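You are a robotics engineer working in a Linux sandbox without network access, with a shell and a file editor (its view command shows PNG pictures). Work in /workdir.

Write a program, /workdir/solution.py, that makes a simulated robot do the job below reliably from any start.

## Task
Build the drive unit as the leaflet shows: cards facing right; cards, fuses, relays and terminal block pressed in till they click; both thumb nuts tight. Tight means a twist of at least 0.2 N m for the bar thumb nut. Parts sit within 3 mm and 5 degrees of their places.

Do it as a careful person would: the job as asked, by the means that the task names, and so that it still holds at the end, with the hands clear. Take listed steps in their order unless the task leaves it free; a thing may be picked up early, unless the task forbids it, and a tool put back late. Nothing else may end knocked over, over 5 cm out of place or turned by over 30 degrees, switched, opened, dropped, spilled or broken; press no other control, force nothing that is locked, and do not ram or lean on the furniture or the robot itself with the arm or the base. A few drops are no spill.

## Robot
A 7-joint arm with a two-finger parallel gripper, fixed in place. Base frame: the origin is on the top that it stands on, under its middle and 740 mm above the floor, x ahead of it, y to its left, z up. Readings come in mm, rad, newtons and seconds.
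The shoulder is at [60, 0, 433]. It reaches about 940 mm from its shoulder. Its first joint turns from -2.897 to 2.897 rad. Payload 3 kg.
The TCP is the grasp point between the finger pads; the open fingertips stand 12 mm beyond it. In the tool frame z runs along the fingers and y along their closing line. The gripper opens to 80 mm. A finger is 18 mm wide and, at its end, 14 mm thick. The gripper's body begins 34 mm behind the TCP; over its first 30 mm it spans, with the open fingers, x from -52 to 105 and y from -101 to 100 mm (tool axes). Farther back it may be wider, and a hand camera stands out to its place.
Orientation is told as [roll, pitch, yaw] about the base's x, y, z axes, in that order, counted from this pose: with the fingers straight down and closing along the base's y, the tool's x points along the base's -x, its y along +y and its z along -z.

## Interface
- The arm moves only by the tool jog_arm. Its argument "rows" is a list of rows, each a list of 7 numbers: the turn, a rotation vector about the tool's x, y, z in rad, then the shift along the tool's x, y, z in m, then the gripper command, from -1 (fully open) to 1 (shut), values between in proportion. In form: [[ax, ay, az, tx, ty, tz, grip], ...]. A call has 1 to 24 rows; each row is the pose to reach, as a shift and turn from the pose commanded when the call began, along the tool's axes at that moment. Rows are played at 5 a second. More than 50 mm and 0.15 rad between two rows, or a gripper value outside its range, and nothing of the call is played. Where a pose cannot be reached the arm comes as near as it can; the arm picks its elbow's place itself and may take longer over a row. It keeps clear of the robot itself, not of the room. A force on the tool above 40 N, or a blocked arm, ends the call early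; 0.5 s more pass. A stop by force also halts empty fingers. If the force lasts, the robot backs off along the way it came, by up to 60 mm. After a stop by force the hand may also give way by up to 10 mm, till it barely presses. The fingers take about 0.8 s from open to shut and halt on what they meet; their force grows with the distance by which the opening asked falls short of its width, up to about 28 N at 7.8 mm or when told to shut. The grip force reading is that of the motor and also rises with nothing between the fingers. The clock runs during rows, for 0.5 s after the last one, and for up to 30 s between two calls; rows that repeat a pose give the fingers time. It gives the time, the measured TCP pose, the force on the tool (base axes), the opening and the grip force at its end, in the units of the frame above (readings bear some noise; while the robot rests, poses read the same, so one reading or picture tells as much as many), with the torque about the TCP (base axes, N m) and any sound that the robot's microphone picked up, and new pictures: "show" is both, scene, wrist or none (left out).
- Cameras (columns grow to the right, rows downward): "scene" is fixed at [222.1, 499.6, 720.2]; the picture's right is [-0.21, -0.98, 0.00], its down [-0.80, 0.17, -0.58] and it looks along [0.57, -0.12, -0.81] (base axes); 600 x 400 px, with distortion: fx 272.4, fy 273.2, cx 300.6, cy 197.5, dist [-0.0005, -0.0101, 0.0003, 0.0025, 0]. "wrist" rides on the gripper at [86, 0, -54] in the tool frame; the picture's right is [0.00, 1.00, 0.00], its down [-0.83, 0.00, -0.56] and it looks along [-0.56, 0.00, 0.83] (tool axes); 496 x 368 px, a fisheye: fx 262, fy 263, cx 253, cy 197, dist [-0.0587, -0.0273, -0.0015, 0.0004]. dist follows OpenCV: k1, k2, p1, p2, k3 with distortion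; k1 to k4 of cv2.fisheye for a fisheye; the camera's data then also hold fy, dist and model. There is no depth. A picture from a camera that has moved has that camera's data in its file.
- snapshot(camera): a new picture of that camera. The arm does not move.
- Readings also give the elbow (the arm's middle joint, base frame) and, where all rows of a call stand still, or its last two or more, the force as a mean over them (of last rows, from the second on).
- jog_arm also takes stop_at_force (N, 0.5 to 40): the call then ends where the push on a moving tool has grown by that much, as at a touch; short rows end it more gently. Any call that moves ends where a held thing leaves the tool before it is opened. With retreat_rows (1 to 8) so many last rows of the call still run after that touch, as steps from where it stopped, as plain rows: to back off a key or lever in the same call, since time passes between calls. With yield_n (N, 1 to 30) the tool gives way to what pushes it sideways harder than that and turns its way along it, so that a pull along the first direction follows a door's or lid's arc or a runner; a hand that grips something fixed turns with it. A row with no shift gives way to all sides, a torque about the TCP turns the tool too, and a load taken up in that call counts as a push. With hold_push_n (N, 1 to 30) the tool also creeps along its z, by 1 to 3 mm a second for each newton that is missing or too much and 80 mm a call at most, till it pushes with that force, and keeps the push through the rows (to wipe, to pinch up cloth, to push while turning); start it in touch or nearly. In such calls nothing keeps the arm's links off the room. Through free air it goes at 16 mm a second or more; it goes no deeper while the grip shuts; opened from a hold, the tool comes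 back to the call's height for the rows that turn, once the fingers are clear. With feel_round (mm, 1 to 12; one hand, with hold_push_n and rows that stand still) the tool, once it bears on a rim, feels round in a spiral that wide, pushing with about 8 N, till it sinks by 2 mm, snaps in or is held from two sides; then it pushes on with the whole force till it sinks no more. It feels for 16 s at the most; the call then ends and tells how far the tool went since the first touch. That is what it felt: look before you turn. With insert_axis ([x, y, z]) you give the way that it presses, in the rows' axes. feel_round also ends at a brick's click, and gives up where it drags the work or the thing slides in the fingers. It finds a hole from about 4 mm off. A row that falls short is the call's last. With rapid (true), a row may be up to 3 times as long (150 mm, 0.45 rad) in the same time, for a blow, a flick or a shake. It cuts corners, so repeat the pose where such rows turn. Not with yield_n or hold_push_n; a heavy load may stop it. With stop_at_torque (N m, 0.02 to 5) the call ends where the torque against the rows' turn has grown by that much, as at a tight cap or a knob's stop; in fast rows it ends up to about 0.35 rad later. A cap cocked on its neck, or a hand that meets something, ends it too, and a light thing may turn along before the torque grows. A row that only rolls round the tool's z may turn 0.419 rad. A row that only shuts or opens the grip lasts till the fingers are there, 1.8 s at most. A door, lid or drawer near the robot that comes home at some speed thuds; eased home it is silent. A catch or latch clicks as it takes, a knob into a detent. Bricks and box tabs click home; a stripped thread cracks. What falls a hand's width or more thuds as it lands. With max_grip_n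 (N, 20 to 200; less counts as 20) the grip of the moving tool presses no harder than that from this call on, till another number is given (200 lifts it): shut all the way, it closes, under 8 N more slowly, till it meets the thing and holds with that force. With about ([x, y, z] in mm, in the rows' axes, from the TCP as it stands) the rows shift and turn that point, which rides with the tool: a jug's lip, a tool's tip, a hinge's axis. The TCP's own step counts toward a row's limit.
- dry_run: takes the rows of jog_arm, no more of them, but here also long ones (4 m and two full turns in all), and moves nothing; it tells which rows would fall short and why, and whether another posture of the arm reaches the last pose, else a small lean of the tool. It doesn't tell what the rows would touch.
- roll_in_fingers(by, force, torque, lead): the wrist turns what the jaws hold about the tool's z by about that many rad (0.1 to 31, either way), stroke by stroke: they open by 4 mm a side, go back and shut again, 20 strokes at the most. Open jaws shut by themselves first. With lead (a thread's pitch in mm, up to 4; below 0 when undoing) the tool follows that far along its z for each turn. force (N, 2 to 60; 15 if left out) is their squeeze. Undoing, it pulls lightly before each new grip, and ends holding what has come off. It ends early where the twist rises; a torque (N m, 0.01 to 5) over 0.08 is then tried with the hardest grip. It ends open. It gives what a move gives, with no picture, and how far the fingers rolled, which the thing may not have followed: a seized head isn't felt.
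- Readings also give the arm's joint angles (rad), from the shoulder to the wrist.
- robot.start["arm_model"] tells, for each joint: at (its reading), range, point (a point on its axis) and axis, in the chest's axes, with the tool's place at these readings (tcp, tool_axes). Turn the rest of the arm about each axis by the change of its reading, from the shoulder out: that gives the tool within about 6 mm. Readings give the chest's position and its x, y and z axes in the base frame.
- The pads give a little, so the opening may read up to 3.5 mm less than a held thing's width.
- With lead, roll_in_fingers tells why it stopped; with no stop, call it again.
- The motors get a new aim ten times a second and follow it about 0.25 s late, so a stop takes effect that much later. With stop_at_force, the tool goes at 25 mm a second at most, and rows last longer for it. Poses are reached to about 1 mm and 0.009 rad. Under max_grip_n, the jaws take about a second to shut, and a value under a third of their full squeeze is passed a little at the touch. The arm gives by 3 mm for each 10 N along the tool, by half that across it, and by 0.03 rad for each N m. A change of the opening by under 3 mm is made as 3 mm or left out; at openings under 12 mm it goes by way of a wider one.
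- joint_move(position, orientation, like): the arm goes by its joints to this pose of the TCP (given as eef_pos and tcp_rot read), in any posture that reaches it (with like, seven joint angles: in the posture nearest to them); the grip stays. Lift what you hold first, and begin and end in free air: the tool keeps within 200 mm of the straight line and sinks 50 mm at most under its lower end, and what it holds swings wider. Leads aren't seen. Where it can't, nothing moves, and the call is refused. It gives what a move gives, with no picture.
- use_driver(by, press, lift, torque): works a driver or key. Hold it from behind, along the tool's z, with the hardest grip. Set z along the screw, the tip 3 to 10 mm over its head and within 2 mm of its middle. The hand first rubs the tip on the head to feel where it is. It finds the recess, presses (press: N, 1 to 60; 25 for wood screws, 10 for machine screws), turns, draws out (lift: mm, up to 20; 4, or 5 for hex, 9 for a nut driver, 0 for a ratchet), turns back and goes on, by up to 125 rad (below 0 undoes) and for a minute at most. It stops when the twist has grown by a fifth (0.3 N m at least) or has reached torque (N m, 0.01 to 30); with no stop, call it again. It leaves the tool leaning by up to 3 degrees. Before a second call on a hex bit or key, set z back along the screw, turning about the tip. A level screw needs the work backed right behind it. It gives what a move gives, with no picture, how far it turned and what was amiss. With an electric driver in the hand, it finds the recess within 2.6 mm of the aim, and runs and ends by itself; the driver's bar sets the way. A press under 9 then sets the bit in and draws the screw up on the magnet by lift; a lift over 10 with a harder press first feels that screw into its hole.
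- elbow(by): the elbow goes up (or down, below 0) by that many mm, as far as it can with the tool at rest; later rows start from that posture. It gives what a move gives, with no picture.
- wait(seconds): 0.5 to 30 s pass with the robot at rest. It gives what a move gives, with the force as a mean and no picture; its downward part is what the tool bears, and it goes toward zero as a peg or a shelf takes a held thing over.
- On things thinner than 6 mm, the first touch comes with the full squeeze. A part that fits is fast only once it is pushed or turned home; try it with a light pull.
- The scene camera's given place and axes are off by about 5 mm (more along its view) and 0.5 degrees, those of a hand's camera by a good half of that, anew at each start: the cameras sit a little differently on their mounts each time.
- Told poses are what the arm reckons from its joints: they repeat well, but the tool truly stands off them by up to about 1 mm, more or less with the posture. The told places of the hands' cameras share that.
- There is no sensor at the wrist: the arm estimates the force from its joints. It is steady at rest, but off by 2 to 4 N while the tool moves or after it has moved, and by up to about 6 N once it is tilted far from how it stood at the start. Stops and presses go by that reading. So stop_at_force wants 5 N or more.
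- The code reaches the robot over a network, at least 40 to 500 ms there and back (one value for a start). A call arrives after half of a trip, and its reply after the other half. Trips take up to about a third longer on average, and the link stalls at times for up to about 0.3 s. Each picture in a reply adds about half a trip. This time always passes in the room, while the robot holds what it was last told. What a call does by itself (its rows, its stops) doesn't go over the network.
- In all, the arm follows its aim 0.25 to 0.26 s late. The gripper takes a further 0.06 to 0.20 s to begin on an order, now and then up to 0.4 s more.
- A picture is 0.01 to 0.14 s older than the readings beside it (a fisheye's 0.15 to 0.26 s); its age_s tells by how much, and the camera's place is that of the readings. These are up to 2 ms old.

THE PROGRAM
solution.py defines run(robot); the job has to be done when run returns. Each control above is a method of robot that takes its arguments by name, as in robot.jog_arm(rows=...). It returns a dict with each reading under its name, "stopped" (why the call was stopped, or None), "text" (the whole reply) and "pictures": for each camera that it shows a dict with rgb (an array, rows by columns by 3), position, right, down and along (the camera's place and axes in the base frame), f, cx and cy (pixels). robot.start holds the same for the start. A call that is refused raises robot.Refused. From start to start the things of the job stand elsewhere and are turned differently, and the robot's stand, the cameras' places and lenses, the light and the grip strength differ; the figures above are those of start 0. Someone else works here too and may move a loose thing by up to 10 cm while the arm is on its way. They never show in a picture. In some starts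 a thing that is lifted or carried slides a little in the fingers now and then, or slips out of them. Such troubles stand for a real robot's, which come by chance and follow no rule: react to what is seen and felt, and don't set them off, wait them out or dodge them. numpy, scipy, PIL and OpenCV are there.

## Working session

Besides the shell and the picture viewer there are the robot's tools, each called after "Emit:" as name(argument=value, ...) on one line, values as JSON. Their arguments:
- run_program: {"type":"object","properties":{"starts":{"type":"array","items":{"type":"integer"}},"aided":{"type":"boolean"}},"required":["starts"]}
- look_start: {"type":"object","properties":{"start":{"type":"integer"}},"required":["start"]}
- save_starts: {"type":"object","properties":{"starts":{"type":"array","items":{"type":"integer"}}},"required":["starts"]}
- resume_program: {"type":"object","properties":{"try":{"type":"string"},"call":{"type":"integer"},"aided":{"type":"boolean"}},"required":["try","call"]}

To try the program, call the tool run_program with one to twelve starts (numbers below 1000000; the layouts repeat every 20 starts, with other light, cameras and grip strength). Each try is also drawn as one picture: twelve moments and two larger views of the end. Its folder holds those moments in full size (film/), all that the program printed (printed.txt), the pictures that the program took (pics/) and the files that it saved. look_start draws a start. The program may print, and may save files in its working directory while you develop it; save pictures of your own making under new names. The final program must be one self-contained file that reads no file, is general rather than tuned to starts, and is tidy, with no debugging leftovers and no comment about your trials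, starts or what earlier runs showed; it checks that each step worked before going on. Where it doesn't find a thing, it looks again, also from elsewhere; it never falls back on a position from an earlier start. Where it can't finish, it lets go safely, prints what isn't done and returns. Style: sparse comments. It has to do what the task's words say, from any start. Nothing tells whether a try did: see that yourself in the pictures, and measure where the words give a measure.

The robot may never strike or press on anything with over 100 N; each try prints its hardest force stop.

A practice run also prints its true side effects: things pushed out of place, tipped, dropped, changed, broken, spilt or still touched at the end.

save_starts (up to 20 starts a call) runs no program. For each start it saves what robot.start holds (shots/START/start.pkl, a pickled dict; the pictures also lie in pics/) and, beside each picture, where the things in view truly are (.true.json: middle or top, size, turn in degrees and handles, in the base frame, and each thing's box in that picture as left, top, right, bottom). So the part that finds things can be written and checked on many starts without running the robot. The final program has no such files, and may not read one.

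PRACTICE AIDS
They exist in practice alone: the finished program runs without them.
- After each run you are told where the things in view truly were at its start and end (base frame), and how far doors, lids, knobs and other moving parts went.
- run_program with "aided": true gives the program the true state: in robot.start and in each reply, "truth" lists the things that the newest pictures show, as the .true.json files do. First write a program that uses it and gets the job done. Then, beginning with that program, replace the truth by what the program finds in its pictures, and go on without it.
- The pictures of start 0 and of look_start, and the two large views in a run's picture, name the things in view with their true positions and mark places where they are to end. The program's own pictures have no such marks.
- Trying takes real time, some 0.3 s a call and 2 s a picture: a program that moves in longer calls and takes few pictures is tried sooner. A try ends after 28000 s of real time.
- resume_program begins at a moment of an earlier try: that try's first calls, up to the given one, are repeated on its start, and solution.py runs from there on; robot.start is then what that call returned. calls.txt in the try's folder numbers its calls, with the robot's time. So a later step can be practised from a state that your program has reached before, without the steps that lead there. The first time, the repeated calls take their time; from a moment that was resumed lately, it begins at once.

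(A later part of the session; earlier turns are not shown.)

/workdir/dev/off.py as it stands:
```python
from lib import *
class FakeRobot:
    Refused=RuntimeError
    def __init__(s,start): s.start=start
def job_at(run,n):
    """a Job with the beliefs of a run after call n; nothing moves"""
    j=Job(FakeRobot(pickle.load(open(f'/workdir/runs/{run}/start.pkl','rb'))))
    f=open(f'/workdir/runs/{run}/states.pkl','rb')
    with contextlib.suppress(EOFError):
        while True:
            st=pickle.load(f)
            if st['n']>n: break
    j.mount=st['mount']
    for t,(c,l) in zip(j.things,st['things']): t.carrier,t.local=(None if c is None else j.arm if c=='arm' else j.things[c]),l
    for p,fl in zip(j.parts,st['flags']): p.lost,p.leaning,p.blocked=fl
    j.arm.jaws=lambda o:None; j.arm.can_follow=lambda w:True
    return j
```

```bash
cd /workdir/dev; ls | head -100 | tr '\n' ' '; wc -l core.py model.py eyes.py arm.py plan.py job.py; ls old | tr '\n' ' '
```

```text
arm.py b1.py b10.npy b10.py b2.py b3.py b4.py b4a.py b5.py b6.py b7.pkl b7.py b8.py b9.py base.py build.py cases1.pkl cases2.pkl cases2.py cf.py ch2.py ch5_0.pkl clicks.py colours.npy cols.pkl core.py devwrap.py drops.py e.py e60.py e61.py e62.py e63.py e64.py e65.py e66.py e67.py e68.py e69.py e70.py e71.py ed.py eyes.py ik.py job.py kits.py lib.py mfit.py model.py off.py old p2.pkl pf.py plan.py q1.py q10.py q11.py q12.py q13.py q14.py q15.py q16.py q17.py q18.py q19.py q2.py q20.py q21.py q22.py q23.py q24.py q25.py q26.py q27.py q28.py q29.py q3.py q30.py q31.py q4.py q40.py q41.py q42.py q43.py q44.log q44.py q45.py q46.py q47.py q48.py q49.py q5.py q50.py q51.py q52.py q53.py q54.py q55.py q56.py q57.py   321 core.py
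  174 model.py
  278 eyes.py
  182 arm.py
  156 plan.py
  655 job.py
 1766 total
arm_019.py arm_029.py arm_033.py arm_034.py arm_039.py ba.py ch3.py ch5.pkl ch5_1.pkl chfit.py core_029.py core_033.py core_034.py core_039.py core_v3.py e1.py e2.py e3.py e4.py e5.py eng.py eyes_022.py eyes_026.py eyes_029.py eyes_033.py eyes_034.py eyes_039.py final_035.py hv.py job_018.py job_019.py job_022.py job_024.py job_026.py job_029.py job_033.py job_034.py job_039.py job_v3.py model_022.py model_029.py model_033.py model_034.py model_039.py o0.txt o1.txt plan_022.py plan_026.py plan_029.py plan_033.py plan_034.py plan_039.py x5.npy 
```

```bash
cd /workdir/dev; for f in arm plan job; do echo "=== $f"; diff old/${f}_039.py $f.py; done; cat q27.py | head -60
```

```text
=== arm
133,134c133,136
<     def gently(self, goal, force=11):
<         if not self.follow([goal], 10, stop_at_force=force):
---
>     def gently(self, goal, force=11, slack=0):
>         """Goes slowly to the goal; False after a touch within the slack of it, while an earlier touch is trouble."""
>         arrived = self.follow([goal], 10, stop_at_force=force)
>         if not arrived and np.linalg.norm((goal - self.pose)[:3, 3]) > slack:
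135a138
>         return arrived
167,168c170,178
<         (joints,), (margin,) = self.postures([self.pose])
<         return abs(joints - self.reply['joint angles']).max() * (margin > 0)
---
>         return abs(self.postures([self.pose])[0] - self.reply['joint angles']).max()
> 
>     def unwind(self, goal):
>         """Swings to the goal in the usual posture; for use in free air."""
>         (joints,), (margin,) = self.postures([goal])
>         if margin > 0:
>             with contextlib.suppress(Trouble):
>                 self.call('joint_move', position=goal[:3, 3].tolist(), like=joints.tolist(),
>                           orientation=Rotation.from_matrix((goal @ inv(DOWN))[:3, :3]).as_euler('xyz').tolist())
171d180
<         """Brings a strayed elbow back; for use in free air."""
173,175c182
<             with contextlib.suppress(Trouble):
<                 self.call('joint_move', position=self.reply['eef_pos'], orientation=self.reply['tcp_rot'],
<                           like=self.postures([self.pose])[0][0].tolist())
---
>             self.unwind(self.pose)
=== plan
126c126,127
<     asides = (0,) if kind.round_about == 2 else (0, 7, -7, 14, -14) if kind is FUSE else (0, 7, -7)
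---
>     offsets = () if kind.round_about == 2 else (7, 14) if kind is FUSE else (7, 10) if kind.rest == 'holder' else (7,)
>     asides = [0] + [side * offset for offset in offsets for side in (1, -1)]
=== job
172c172,173
<                 part.pose = max(part.twins(range(360)), key=lambda pose: nearness(pose, before) - 10 * abs(pose[2, 1]))
---
>                 part.pose = max(part.twins(part.pose, range(360)),
>                                 key=lambda pose: nearness(pose, before) - 10 * abs(pose[2, 1]))
239,240c240,241
<         self.arm.gently(raised(goal, .3))
<         self.arm.settle(goal, .7)
---
>         if self.arm.gently(raised(goal, .3), slack=3):
>             self.arm.settle(goal, .7)
302c303
<                 leans, (0, 9, -9), (8, 4), (80, 0), (0, .2, -.2), EIGHTHS[::2]):
---
>                 leans, (0, 9, -9, 20, -20), (8, 4, 30), (80, 0), (0, .2, -.2), EIGHTHS[::2]):
326c327
<                 self.arm.gently(start)
---
>                 self.arm.gently(start, slack=4)
532c533
<         for origin in part.twins(FUSE.rolls if part.kind is FUSE else ALL_ROUND):
---
>         for origin in part.twins(part.pose):
537,551c538,539
<         first, goals = self.usable(relief, part.pose, every, 10), [(seat, wanted)]
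<         for spots in (self.stands(part), self.beds(part, part.kind.stances)[:120]) if first else ():
<             onward = []
<             for spot in spots:
<                 place = self.board.pose @ spot
<                 if any(any(self.carries(part, relief, place, goal, self.usable(relief, place, choices, 10)))
<                        for goal, choices in goals):
<                     if self.shift_to(part, spot, first):
<                         return
<                     onward.append((place, self.usable(relief, place, every, 6)))
<             goals += onward
<         if first and (abs(apply(inv(self.chassis.pose), part.centre)[:2]) < (150, 80)).all():
<             if any(self.shift_to(part, spot, first) for spot in self.beds(part, part.kind.stances)[:40]):
<                 return
<         if first or not (self.make_room(part) or self.shove(part)):
---
>         first = self.usable(relief, part.pose, every, 10)
>         if not (self.hop(part, first, [(seat, wanted)]) if first else self.make_room(part) or self.shove(part)):
554a543,566
>     def hop(self, part, first, goals):
>         """Stands or lays the part where a new grasp leads on to a goal, or else just somewhere else in the open."""
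>         relief, stands = self.relief(part), self.stands(part)
> 
>         def leads_on(spot):
>             return any(any(self.carries(part, relief, twin, goal, self.usable(relief, twin, choices, 10)))
>                        for goal, choices in goals for twin in part.twins(self.board.pose @ spot))
> 
>         def within_reach(spots):
>             return [spot for spot in spots if self.usable(relief, self.board.pose @ spot, first, 6)]
> 
>         def elsewhere(spot):
>             return np.linalg.norm(apply(self.board.pose @ spot, part.middle) - part.centre) > 45
> 
>         near, beds = within_reach(stands), within_reach(self.beds(part, part.kind.stances))
>         if any(leads_on(spot) and self.shift_to(part, spot, first) for spot in near):
>             return True
>         if any(elsewhere(spot) and self.shift_to(part, spot, first) for spot in near):
>             return True
>         places = [self.board.pose @ spot for spot in stands]
>         goals = goals + [(place, self.usable(relief, place, grasps(part.kind), 6)) for place in places]
>         return (any(leads_on(spot) and self.shift_to(part, spot, first) for spot in beds)
>                 or any(elsewhere(spot) and self.shift_to(part, spot, first) for spot in beds))
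> 
578c590
<             self.withdraw(260)
---
>             self.withdraw()
593c605
<         patience, fitted = 10, False
---
>         patience, fitted = 15, False
604c616
<                 patience -= 4 * part.stuck
---
>                 patience -= 7 * part.stuck
615c627,628
<     def withdraw(self, height=190):
---
>     def withdraw(self):
>         """Goes to rest over the chassis, first rising well clear and unwinding if the joints have strayed far."""
617c630,636
<         self.go(self.chassis.pose @ at(0, -20, height) @ DOWN)
---
>         rest = self.chassis.pose @ at(0, -20, 190) @ DOWN
>         if self.arm.astray() > .9:
>             with contextlib.suppress(Trouble):
>                 self.arm.shift((0, 0, max(260 - self.arm.pose[2, 3], 0)))
>             if self.arm.pose[2, 3] > 170:
>                 self.arm.unwind(raised(rest, 70))
>         self.go(rest)
"""grasp choice on all layouts, with perturbed beliefs"""
from off import *
import sys
rng=np.random.default_rng(0)
for run in ('022_start27','022_start22','022_start25','022_start32'):
    j=job_at(run,11); out=[]; t=time.time()
    j.board.local=levelled(j.board.local)
    def pick(p,g): out.append(f"{j.parts.index(p)}{'v' if j.detour else ''}:"+','.join(str(int(x)) for x in Rotation.from_matrix((g.pose @ inv(DOWN))[:3, :3]).as_euler('ZXY', degrees=True).round())+f"/{g.pose[2,3]:.0f}/{j.relief(p).opening(p.pose@g.pose,g.width,10)-g.width}"+('' if j.detour else f"/{j.relief(p).opening(j.chassis.pose@p.seat@g.pose,g.width,6)-g.width}"))
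    def down(p,spot): p.local=spot; out.append(str(twist_of(spot)[[0,1,5]].round(1)))
    j.pick=pick; j.set_down=down
    for p in j.parts:
        j.chassis.local=at(*rng.normal(size=2)*1.5,0,rng.normal()*.01)
        try:
            j.fetch(p)
            if j.detour: j.fetch(p)
        except Trouble as e: out.append(f'FAIL {p.name}')
        p.carrier,p.local=j.chassis,p.seat
    print(run,' '.join(out),round(time.time()-t))
```

```bash
cd /workdir/dev; cat job.py
```

```text
# ---------------------------------------------------------------- the job

EIGHTHS = np.arange(8) * np.pi / 4
NUDGES = [(0, 0), (.9, 0), (-.9, 0), (0, 0), (0, .9), (0, -.9), (0, 0), (1.6, 0), (-1.6, 0)]


class Job:
    def __init__(self, robot):
        self.arm = Arm(robot)
        self.lenses = {camera: Lens(picture) for camera, picture in robot.start['pictures'].items()}
        self.mount = np.eye(4)
        self.board = Thing('kit board', board_solids(), None, at())
        self.chassis = Thing('chassis', chassis_solids(), self.board, at())
        self.leaflet = Thing('leaflet', BEHIND_BOARD, self.board, at())
        self.parts = [Part(kind, self.board, home, seat) for kind, home, seat in LEAFLET]
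        self.grasp = self.grip_doubt = None
        self.detour = False
        self.sightings = []

    @property
    def things(self):
        return [self.board, self.chassis] + [part for part in self.parts if not part.lost]

    def others(self, thing):
        return [other for other in self.things if other is not thing]

    def relief(self, without=None):
        return Relief(self.board, self.others(without) + [self.leaflet])

    def route(self, relief, start, goal, part=None, grasp=None):
        points = hand_points(round(self.arm.width))[::5]
        if part:
            points = np.vstack([points, apply(inv(grasp.pose), part.hull)])
        return relief.route(start, goal, points)

    def go(self, goal):
        held = next((part for part in self.parts if part.carrier is self.arm), None)
        self.arm.follow(self.route(self.relief(held), self.arm.pose, goal, held, self.grasp))

    # ------------------------------------------------------------ looking

    def look(self):
        picture = self.arm.stay(show='wrist')['pictures']['wrist']
        return View(picture, self.lenses['wrist'], self.mount, Thing('hand', hand_mask(self.arm.width), None, self.arm.pose))

    def confirm(self, part, view):
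        """Refines a part's pose; False, with all as it was, if the picture does not show it there."""
        doubts = [Doubt(part, part.spread), Doubt(self.board, SHIFTED), Doubt(self.chassis, SHIFTED)]
        fit([view] + self.sightings, self.things, doubts[:1], (4,))
        fit([view] + self.sightings, self.things, doubts, (2, 1))
        outline = support(view, self.others(part), part)[0]
        near = np.linalg.norm(doubts[0].shift[:3]) < 2.5
        if outline > .48 or near and Evidence(view, self.others(part)).likeness(part) > -.3:
            return True
        for doubt in doubts:
            doubt.thing.local = doubt.expected
        return False

    def find_kit(self):
        """Looks where the scene camera suggests, then all round, till the wrist camera makes out the chassis."""
        cloud, anywhere = top_view(self.things), scatter((350, 0, 0), 600, 30000)
        evidence = [Pattern(View(self.arm.reply['pictures']['scene'], self.lenses['scene']))]

        def best(poses):
            return search(evidence, cloud, poses, (50, 50, 0, 0, 0, .3))[0]

        self.arm.shift((0, 0, max(340 - self.arm.pose[2, 3], 0)))
        for bearing in (np.clip(bearing_of(best(anywhere)[:, 3]), -.8, .8), 0, .8, -.8, 1.6, -1.6):
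            arc = np.linspace(bearing_of(self.arm.pose[:, 3]), bearing, 3)[1:]
            with contextlib.suppress(Trouble):
                self.arm.follow([at(yaw=angle) @ at(420, 0, 340) @ DOWN for angle in arc])
            view = self.look()
            evidence.append(Pattern(view))
            rough = best(anywhere)
            for turn in (0, np.pi):
                self.board.pose = best(np.tile(rough @ at(yaw=turn), (30, 1, 1)))
                fit([view], self.things, [Doubt(self.board, (20, 20, 2, .005, .005, .1))], (4, 4, 2))
                ahead = apply(inv(view.camera), self.chassis.pose[:3, 3])
                if ahead[2] > .7 * np.linalg.norm(ahead) and support(view, self.others(self.chassis), self.chassis)[0] > .55:
                    return
        raise Trouble('the kit was not found')

    def calibrate(self):
        """Finds how the wrist camera sits on the hand from views of the chassis from several sides."""
        sightings = []
        for x, y, yaw in ((0, -60, 90), (60, -10, 0), (0, 40, -90), (-100, 0, 0)):
            with contextlib.suppress(Trouble):
                self.go(self.chassis.pose @ at(x, y, 170, np.radians(yaw)) @ DOWN)
                view = self.look()
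                self.chassis.local = at()
                H = fit([view], self.things, [Doubt(self.chassis, (8, 8, 5, .02, .02, .05))], (4, 2, 1))
                sightings.append((view.camera, self.chassis.pose, H))
        if len(sightings) < 3:
            raise Trouble('the chassis could not be looked at')
        level = levelled(self.board.pose)
        H = np.diag(np.array([3, 3, 3, .005, .005, .005, 20, 20, .3, .001, .001, .1]) ** -2)
        g = np.zeros(12)
        for camera, pose, information in sightings:
            J = np.c_[-adjoint(inv(pose) @ camera), np.eye(6)]
            weight = inv(inv(information) + np.diag(np.square([.3, .3, .3, .001, .001, .001])))
            H, g = H + J.T @ weight @ J, g + J.T @ weight @ twist_of(inv(level) @ pose)
        mount, chassis = np.linalg.solve(H, g).reshape(2, 6)
        self.mount = moved(mount)
        self.board.pose, self.chassis.local = level @ moved(chassis), at()

    def lose(self, part):
        part.hand_to(self.board)
        part.lost, part.stuck, self.sightings = True, False, []

    def look_at(self, point, height, side):
        """A view from above a point, with the hand turned to that side (rad) as nearly as the arm can."""
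        relief, bearing = self.relief(), bearing_of(point)
        shifts = sorted(itertools.product((0, .8, -.8, 1.6, -1.6), (0, 50, -60, -120), (0, 70, -70, 140, -140)),
                        key=lambda shift: np.linalg.norm(np.multiply(shift, (90, 1, 1))))
        poses = [at(*point[:2], height, bearing + side + turn) @ at(x, y) @ DOWN for turn, x, y in shifts]
        poses = [pose for pose, margin in zip(poses, self.arm.postures(poses)[1])
                 if margin > .15 and relief.room(pose, self.arm.width) > 0]
        for pose in poses[:12]:
            if self.arm.can_follow(self.route(relief, self.arm.pose, pose)):
                self.go(pose)
                view = self.look()
                fit([view], self.things, [Doubt(self.board, SHIFTED), Doubt(self.chassis, SHIFTED)], (2,))
                return view
        raise Trouble('there is no place to look from')

    def hunt(self, part):
        """Finds a lost part: looks round from high up, and closely at whatever has its colours."""
        self.lose(part)
        relief, last = Relief(self.board, self.things), part.centre
        evidence, passed = [], []

        def gather(point, height, side):
            evidence.append(Evidence(self.look_at(point, height, side), self.things + [self.leaflet]))

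        for x, y, side in ((0, 0, 0), (0, 0, 1.5), (0, -90, -1.5), (130, 0, 0), (-130, 0, 0), (0, 70, 1.5)):
            with contextlib.suppress(Trouble):
                middle = last + self.board.pose[:3, :3] @ (x, y, 0)
                gather(middle, 230, side)
                rough, quality = sweep(evidence, relief, part, middle, 160, STANCES, passed)
                DEBUG('   hunt', quality, twist_of(inv(self.board.pose) @ rough))
                home = self.board.pose @ part.home
                if quality > .2 or support(evidence[-1].view, self.things, part, [home])[0] > .4:
                    centre = apply(rough if quality > .2 else home, part.middle)
                    gather(centre, 140, side - .7)
                    gather(centre, 140, side + .7)
                    if self.make_out(part, centre, evidence[-2:], relief):
                        self.sightings = [e.view for e in evidence[-2:]]
                        return
                    passed.append(centre)
        part.stuck = True
        raise Trouble('it was not found')

    def make_out(self, part, centre, evidence, relief):
        """Settles how a sighted part lies; False if no pose matches the pictures."""
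        before, views = part.pose, [e.view for e in evidence]
        home, seat = self.board.pose @ part.home, self.chassis.pose @ part.seat
        resting = [sweep(evidence, relief, part, centre, 20, [stance])[0] for stance in STANCES]
        fallen = [raised(before, -drop) for drop in range(0, 100, 15)]
        propped, _ = search(evidence, surface(part), np.repeat(resting + fallen, 5, 0), (8, 8, 8, .5, .5, .5))
        pushed = at(*(apply(propped, part.middle) - apply(home, part.middle))[:2]) @ home
        trials = []
        for start in (home, pushed, seat, propped, *resting):
            part.pose = start
            if np.linalg.norm((part.centre - centre)[:2]) < 40:
                gap = apply(part.local, part.hull)[:, 2].min()
                flat = start is not propped and part.kind.rest != 'holder' and min(abs(gap), abs(gap - FLOOR)) < 1
                part.leaning = not (flat or start is home or start is pushed)
                for scales in ((4, 2), (2, 1)):
                    fit(views, self.things + [part], [Doubt(part, part.spread)], scales)
                part.pose = max(part.twins(part.pose, range(360)),
                                key=lambda pose: nearness(pose, before) - 10 * abs(pose[2, 1]))
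                gains = np.concatenate([e.covered(part) for e in evidence])
                odds = .02 * nearness(part.pose, before) - .03 * part.leaning
                trials.append((part.pose, part.leaning, gains.sum(), len(gains), odds))
        if not trials:
            part.pose = before
            return False
        poses, leaning, gains, areas, odds = map(np.array, zip(*trials))
        colours = gains / max(areas[np.argmax(gains)], 20)
        outlines = np.mean([support(view, self.things, part, list(poses)) for view in views], 0)
        best = np.argmax(outlines + .3 * colours + odds)
        outline, colour = outlines[best], .3 * colours[best]
        part.lost = outline < .55 and (min(outline, colour) < .1 or outline + colour < .35)
        part.pose, part.leaning = before if part.lost else poses[best], leaning[best]
        if not part.lost and np.linalg.norm(part.centre - apply(seat, part.middle)) < 3:
            part.carrier, part.local = self.chassis, part.seat
        DEBUG('   hunted', outlines, colours, best, part.lost, twist_of(inv(self.board.pose) @ poses[best]))
        return not part.lost

    def take_stock(self, part):
        """Checks on the loose parts round this one; one of them may have been put in the hand's way."""
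        for other in self.things[2:]:
            if other is not part and other.carrier is self.board and np.linalg.norm(other.centre - part.centre) < 170:
                if not self.confirm(other, self.look_at(other.centre, 120, 0)):
                    self.hunt(other)

    # ------------------------------------------------------------ taking

    def usable(self, relief, pose, choices, play):
        """Those of the grasps that have room and reach at this pose of the part, with their costs added to."""
        fitting = {}
        for grasp, cost in choices.items():
            tool = pose @ grasp.pose
            if tool[2, 2] < -.5 and all(relief.room(tool, grasp.width + gap) > 0 for gap in (TIGHT, -2)):
                fitting[grasp] = cost + 6 / max(relief.room(tool, grasp.width + play), .5)
        if not fitting:
            return {}
        margins = self.arm.postures([raised(pose @ grasp.pose, z) for grasp in fitting for z in (0, 55)])[1]
        return {grasp: fitting[grasp] + 12 * max(.3 - margin, 0)
                for grasp, margin in zip(fitting, margins.reshape(-1, 2).min(1)) if margin > 0}

    def carries(self, part, relief, origin, target, choices):
        """The easiest of the grasps with which the arm can carry the part from the origin to the target, and the ways."""
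        for grasp in sorted(choices, key=choices.get)[:20]:
            way = self.route(relief, origin @ grasp.pose, target @ grasp.pose, part, grasp)
            if self.arm.postures(way)[1].min() > .02:
                yield grasp, way

    def choose_grasp(self, part, relief, origin, target, choices):
        for grasp, way in self.carries(part, relief, origin, target, choices):
            source = origin @ grasp.pose
            if self.arm.can_follow(self.route(relief, self.arm.pose, source)[::2] + [source] + way):
                return grasp
        return None

    def pick(self, part, grasp):
        planned = part.pose
        opening = self.relief(part).opening(planned @ grasp.pose, grasp.width, 10)
        self.arm.jaws(opening)
        for height in (60, 22):
            goal = raised(part.pose @ grasp.pose, height)
            self.go(goal) if height > 30 else self.arm.gently(goal)
            part.lost = not self.confirm(part, self.look())
            if part.lost or part.distance(planned) > 8:
                raise Trouble('it is not where it was')
        goal = part.pose @ grasp.pose
        self.arm.settle(raised(goal, 22), 1.8)
        if self.arm.gently(raised(goal, .3), slack=3):
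            self.arm.settle(goal, .7)
        self.grasp, self.sightings = grasp, []
        self.arm.jaws(0)
        if not self.gripping():
            self.arm.jaws(opening)
            raise Trouble('the fingers did not close on it')
        part.hand_to(self.arm)
        part.local = moved(twist_of(part.local @ grasp.pose) * (1, 0, 1, 0, 1, 0)) @ inv(grasp.pose)
        self.expect_in_hand(part, part.leaning)
        if not self.arm.follow([raised(self.arm.pose, 20)], 10, stop_at_force=20):
            self.arm.jaws(opening)
            self.lose(part)
            raise Trouble('it did not come away')

    def gripping(self):
        return abs(self.arm.width + 1 - self.grasp.width) < 3

    def expect_in_hand(self, part, upset):
        along, slide = (1, 1.5) if upset else (1, .3) if part.kind is FUSE else (.3, .6)
        swing = .08 if upset else .04 if part.kind.rest == 'holder' else .01
        self.grip_doubt = Doubt(part, (along, 1.2, slide, .01, swing, .012), self.arm.pose)

    def track(self, part, base, view):
        """Refines where the base is and how the part sits in the fingers, in which it may have slid down."""
        doubt, expected = self.grip_doubt, self.grip_doubt.expected
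        fit([view], self.things, [Doubt(base, SHIFTED), doubt], (4, 2, 1))
        steady = part.pose
        part.local = at(y=(part.local - expected)[1, 3]) @ expected
        slid = [raised(part.pose, -slide) for slide in np.arange(0, 15, 1.2)]
        best = np.argmax(support(view, self.others(part), part, slid))
        if best:
            part.pose = slid[best]
            doubt.expected = part.local
            fit([view], self.things, [Doubt(base, SHIFTED), doubt], (2, 1))
            before, after = support(view, self.others(part), part, [steady, part.pose])
            if after > max(before + .02, .1):
< truncated lines 277-361 >
... range(70):
            height, load = left(), self.arm.push - rest
            limit = 9 if not catch else 12 if self.arm.clicked or height > 9 else catch if height > 2.5 else 28
            if load > limit or height < -16:
                self.arm.shift(max(load - 2, 0) * .3 * up)
                came_free = left() < height - 1.5
                if came_free and height > 0 and not self.arm.clicked:
                    continue
                break
            step = 1.5 if load > 8 else 2 if height > entry - 3 else np.clip(height / 3, 2, 7)
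            aim = self.arm.toward(base.pose @ raised(place, height) @ inv(part.local)) if load < 5 else self.arm.pose
            self.arm.follow([frame(-step * up) @ aim])
        return height

    def let_go(self, part, base, place):
        self.arm.jaws(self.relief(part).opening(base.pose @ place @ inv(part.local), self.grasp.width, 6))
        part.carrier, part.local, part.leaning = base, place, place[2, 2] < .9
        self.arm.gently(raised(self.arm.pose, 25), 15)

    def set_down(self, part, spot, anyhow=False):
        self.align(part, self.board, spot, 14 if part.kind.rest == 'holder' and spot[2, 2] > .9 else 4)
        if self.lower(part, self.board, spot, 14) > 4 and not anyhow:
            self.expect_in_hand(part, True)
            raise Trouble('it did not go down')
        self.let_go(part, self.board, spot)

    def insert(self, part):
        kind = part.kind
        sideways = (inv(part.local)[:3, :2] @ NUDGES[part.blocked % len(NUDGES)])[:2]
        place = part.seat @ at(*sideways)
        self.arm.clicked = False
        self.align(part, self.chassis, place, kind.entry)
        height = self.lower(part, self.chassis, place, kind.entry, kind.catch)
        if not self.arm.clicked and height > (2.5 if kind.catch else kind.entry - 3):
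            part.blocked += 1
            self.expect_in_hand(part, True)
            raise Trouble('it did not go in')
        if kind is NUT:
            return self.let_go(part, self.chassis, raised(part.seat, height))
        self.let_go(part, self.chassis, part.seat)
        if not self.arm.clicked and (kind.catch or height > 2):
            self.press(part)
        elif not self.arm.clicked:
            self.check_seat(part)

    def check_seat(self, part):
        view = self.look()
        fit([view], self.things, [Doubt(self.chassis, SHIFTED)], (2, 1))
        seated, *proud = support(view, self.others(part), part, [raised(part.pose, z) for z in (0, 7, 11, 15)])
        if seated < max(*proud, .07):
            self.lose(part)
            raise Trouble('it does not sit in its place')

    def press(self, part):
        """Pushes a part that stands in its socket home with the shut fingers, and feels how deep it is."""
        relief, top = self.relief(part), part.pose @ at(z=part.hull[:, 2].max() + 12)
        poses = [top @ at(yaw=yaw) @ DOWN for yaw in EIGHTHS]
        margins = self.arm.postures(poses)[1]
        goal = poses[np.argmax([min(relief.room(pose, 0), 4) for pose in poses] + 10 * np.minimum(margins, .2))]
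        self.go(raised(goal, part.kind.entry + 25))
        self.arm.jaws(0)
        self.arm.settle(raised(goal, part.kind.entry + 6), 1)
        probe = Thing('top', part.solids, self.arm, inv(goal) @ part.pose)
        height = self.lower(probe, self.chassis, part.seat, part.kind.entry, max(part.kind.catch, 15))
        if not self.arm.clicked and abs(height) > 2:
            part.local, part.leaning = part.seat @ at(z=max(height, 0)), True
            part.hand_to(self.board)
            part.blocked += 1
            raise Trouble('it did not go home')
        self.arm.gently(raised(self.arm.pose, 25), 15)

    def run_down(self, angle):
        """Spins a nut down its stud in strokes that the last joint can make alone; ends open above it."""
        arm = self.arm
        for _ in range(14):
            reply = arm.call('roll_in_fingers', by=max(min(angle, 1.7 - arm.wrist), .2), force=25, torque=.25, lead=1)
            angle -= reply['fingers rolled']
            arm.opening = arm.width
            arm.jaws(max(arm.width, 38))
            if reply['stopped'] or angle < .5:
                break
            arm.roll(-3.1 - arm.wrist)
        arm.shift((0, 0, 22))

    def wring(self):
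        """Turns a gripped nut till it is firm or its ridges force the jaws apart; the twist felt, if either came."""
        twists, narrowest = [0], self.arm.width
        for _ in range(30):
            twists.append(self.arm.roll(.07))
            narrowest = min(narrowest, self.arm.width)
            DEBUG('   twist', round(twists[-1], 2), self.arm.width)
            if self.arm.width > narrowest + .35 or min(twists[-2:]) > .5:
                return max(twists[-8:])
        return -np.inf

    def tighten(self, nut):
        """Runs the nut down, then turns it on with the hardest grip and measures the twist that it takes."""
        arm = self.arm
        arm.jaws(38)
        self.go(at(*nut.centre[:2], nut.centre[2] + 35, bearing_of(nut.centre)) @ DOWN)
        arm.straighten()
        for _ in range(5):
            arm.roll(-1 - arm.wrist)
            idle = np.mean([arm.roll(.07) for _ in range(4)])
            fit([self.look()], self.things, [Doubt(self.chassis, SHIFTED), Doubt(nut, ON_STUD)], (4, 2, 1))
            goal = at(*nut.pose[:3, 3], unfolded(arm.pose)[6]) @ at(z=18.5) @ DOWN
            arm.settle(raised(goal, 22), 1.8)
            arm.gently(goal)
            arm.settle(goal, .7)
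            arm.jaws(0)
            if not self.gripping():
                self.lose(nut)
                raise Trouble('it is not on its stud')
            gap = (nut.local - nut.seat)[2, 3]
            if gap < 2 and self.wring() - idle > .22:
                return self.let_go(nut, self.chassis, nut.seat)
            self.run_down(12 + 2 * np.pi * max(gap, 0))
            nut.local = nut.seat
        raise Trouble('it did not come tight')

    def beds(self, part, stances):
        """Poses of the part on bare stretches of the board, those near it and in easy reach first."""
        relief, outline = self.relief(part), np.vstack([surface(part)[0], part.hull])
        points = np.mgrid[-320:330:10, -130:110:10, 0:1].reshape(3, -1).T
        world = apply(self.board.pose, points)
        effort = abs(np.linalg.norm(world, axis=1) - 550) + .7 * np.linalg.norm(world - part.centre, axis=1)
        found = []
        for stance, yaw in itertools.product(stances, EIGHTHS):
            lying = at(yaw=yaw) @ stance @ frame(-part.middle)
            lying = raised(lying, FLOOR - apply(lying, part.hull)[:, 2].min())
            shape, chosen = apply(self.board.pose, apply(lying, outline)) - self.board.pose[:3, 3], []
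            for k in np.argsort(effort):
                if len(chosen) < 6 and all(abs(points[k] - points[chosen]).max(1) > 25) and relief.bare(shape + world[k]):
                    chosen.append(k)
            found += [(effort[k], frame(points[k]) @ lying) for k in chosen]
        return [spot for _, spot in sorted(found, key=lambda bed: bed[0])]

    def stands(self, part):
        """Poses on the board in which the part can be left upright."""
        if part.kind.rest == 'floor':
            return self.beds(part, STANCES[:1])[:16]
        loose = [other.centre for other in self.things[2:] if other is not part and other.carrier is self.board]
        return [at(*peer.home[:3, 3], yaw) for yaw in (0, np.pi) for peer in self.parts if peer.kind.rest == part.kind.rest
                and all(np.linalg.norm((centre - apply(self.board.pose, peer.home[:3, 3]))[:2]) > 45 for centre in loose)]

    def shift_to(self, part, spot, first):
        """Moves the part to a spot on the board with one of these grasps; False if none will do there."""
        relief, place = self.relief(part), self.board.pose @ spot
        grasp = self.choose_grasp(part, relief, part.pose, place, self.usable(relief, place, first, 6))
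        if grasp:
            self.detour = True
            self.pick(part, grasp)
            self.set_down(part, spot)
        return bool(grasp)

    def make_room(self, part):
        """Sets aside a loose neighbour that keeps the hand from the part; False if that would not help."""
        for other in self.things[2:]:
            if other is not part and other.carrier is self.board and np.linalg.norm(other.centre - part.centre) < 90:
                without = Relief(self.board, [thing for thing in self.others(part) if thing is not other] + [self.leaflet])
                if self.usable(without, part.pose, grasps(part.kind), 10):
                    first = self.usable(self.relief(other), other.pose, grasps(other.kind), 10)
                    for spot in self.stands(other):
                        if np.linalg.norm(apply(self.board.pose @ spot, other.middle) - part.centre) > 90:
                            if self.shift_to(other, spot, first):
                                return True
        return False

    def fetch(self, part):
        """Gets the part into the hand in a grasp that suits its seat, or else moves it a step nearer to that."""
        relief, seat, every = self.relief(part), self.chassis.pose @ part.seat, grasps(part.kind)
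        wanted = self.usable(relief, seat, every, 6)
        for origin in part.twins(part.pose):
            grasp = self.choose_grasp(part, relief, origin, seat, self.usable(relief, origin, wanted, 10))
            if grasp:
                part.pose, self.detour = origin, False
                return self.pick(part, grasp)
        first = self.usable(relief, part.pose, every, 10)
        if not (self.hop(part, first, [(seat, wanted)]) if first else self.make_room(part) or self.shove(part)):
            part.stuck = True
            raise Trouble('there is no way to take it')

    def hop(self, part, first, goals):
        """Stands or lays the part where a new grasp leads on to a goal, or else just somewhere else in the open."""
        relief, stands = self.relief(part), self.stands(part)

        def leads_on(spot):
            return any(any(self.carries(part, relief, twin, goal, self.usable(relief, twin, choices, 10)))
                       for goal, choices in goals for twin in part.twins(self.board.pose @ spot))

        def within_reach(spots):
            return [spot for spot in spots if self.usable(relief, self.board.pose @ spot, first, 6)]

        def elsewhere(spot):
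            return np.linalg.norm(apply(self.board.pose @ spot, part.middle) - part.centre) > 45

        near, beds = within_reach(stands), within_reach(self.beds(part, part.kind.stances))
        if any(leads_on(spot) and self.shift_to(part, spot, first) for spot in near):
            return True
        if any(elsewhere(spot) and self.shift_to(part, spot, first) for spot in near):
            return True
        places = [self.board.pose @ spot for spot in stands]
        goals = goals + [(place, self.usable(relief, place, grasps(part.kind), 6)) for place in places]
        return (any(leads_on(spot) and self.shift_to(part, spot, first) for spot in beds)
                or any(elsewhere(spot) and self.shift_to(part, spot, first) for spot in beds))

    def put_back(self, part, anyhow=False):
        relief, held = self.relief(part), {Grasp(inv(part.local), self.grasp.width): 0}
        for spot in self.stands(part) + self.beds(part, part.kind.stances):
            if self.usable(relief, self.board.pose @ spot, held, 6):
                return self.set_down(part, spot, anyhow)
        raise Trouble('there is no place to put it down')

    def recover(self, part):
        """Gets the hand clear after trouble, with the part if it is still held."""
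        self.arm.stay()
        if part.carrier is self.arm and not self.gripping():
            self.lose(part)
        if part.carrier is not self.arm and self.arm.opening == 0:
            self.arm.jaws(self.arm.width + 8)
        self.arm.gently(raised(self.arm.pose, np.clip(170 - self.arm.pose[2, 3], 0, 50)), 20)

    def advance(self, part):
        """Takes a part on from wherever it is; True once it is fitted."""
        if part.carrier is self.arm and (self.detour or part.blocked in (3, 6, 9)):
            self.put_back(part)
        if part.lost or part.stuck:
            self.hunt(part)
        if self.arm.astray() > .9:
            self.withdraw()
        if part.carrier is self.board:
            self.fetch(part)
        if part.carrier is self.board:
            return False
        if part.carrier is self.arm:
            self.insert(part)
        elif part.kind is not NUT:
            self.press(part)
        if part.kind is NUT:
            self.tighten(part)
        return True

    def install(self, part):
        """Fits a part, mending what goes wrong on the way; False if it has to be left."""
        patience, fitted = 15, False
        while patience > 0 and not fitted:
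            patience -= 1
            try:
                fitted = self.advance(part)
            except Trouble as trouble:
                print(f'{part.name}: {trouble}')
                with contextlib.suppress(Trouble):
                    self.recover(part)
                    if part.carrier is self.board and not (part.lost or part.stuck):
                        self.take_stock(part)
                patience -= 7 * part.stuck
        for anyhow in (False, False, True):
            if part.carrier is self.arm:
                with contextlib.suppress(Trouble):
                    self.put_back(part, anyhow)
                with contextlib.suppress(Trouble):
                    self.recover(part)
        with contextlib.suppress(Trouble):
            self.withdraw()
        return fitted

    def withdraw(self):
        """Goes to rest over the chassis, first rising well clear and unwinding if the joints have strayed far."""
        self.board.local, self.chassis.local = levelled(self.board.local), levelled(self.chassis.local)
        rest = self.chassis.pose @ at(0, -20, 190) @ DOWN
        if self.arm.astray() > .9:
            with contextlib.suppress(Trouble):
                self.arm.shift((0, 0, max(260 - self.arm.pose[2, 3], 0)))
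            if self.arm.pose[2, 3] > 170:
                self.arm.unwind(raised(rest, 70))
        self.go(rest)
        self.arm.straighten()


def run(robot):
    job = Job(robot)
    left = list(job.parts)
    try:
        job.find_kit()
        job.calibrate()
        *inside, bar, left_nut, right_nut = job.parts
        for stage in (inside, [bar], [left_nut, right_nut]):
            for part in stage * 2:
                if part in left and job.install(part):
                    left.remove(part)
            if any(part in left for part in stage):
                raise Trouble('a part could not be fitted')
        print('The drive unit is built.')
    except Trouble as trouble:
        print(f'Stopped, as {trouble}. Not fitted: {", ".join(part.name for part in left)}.')
```

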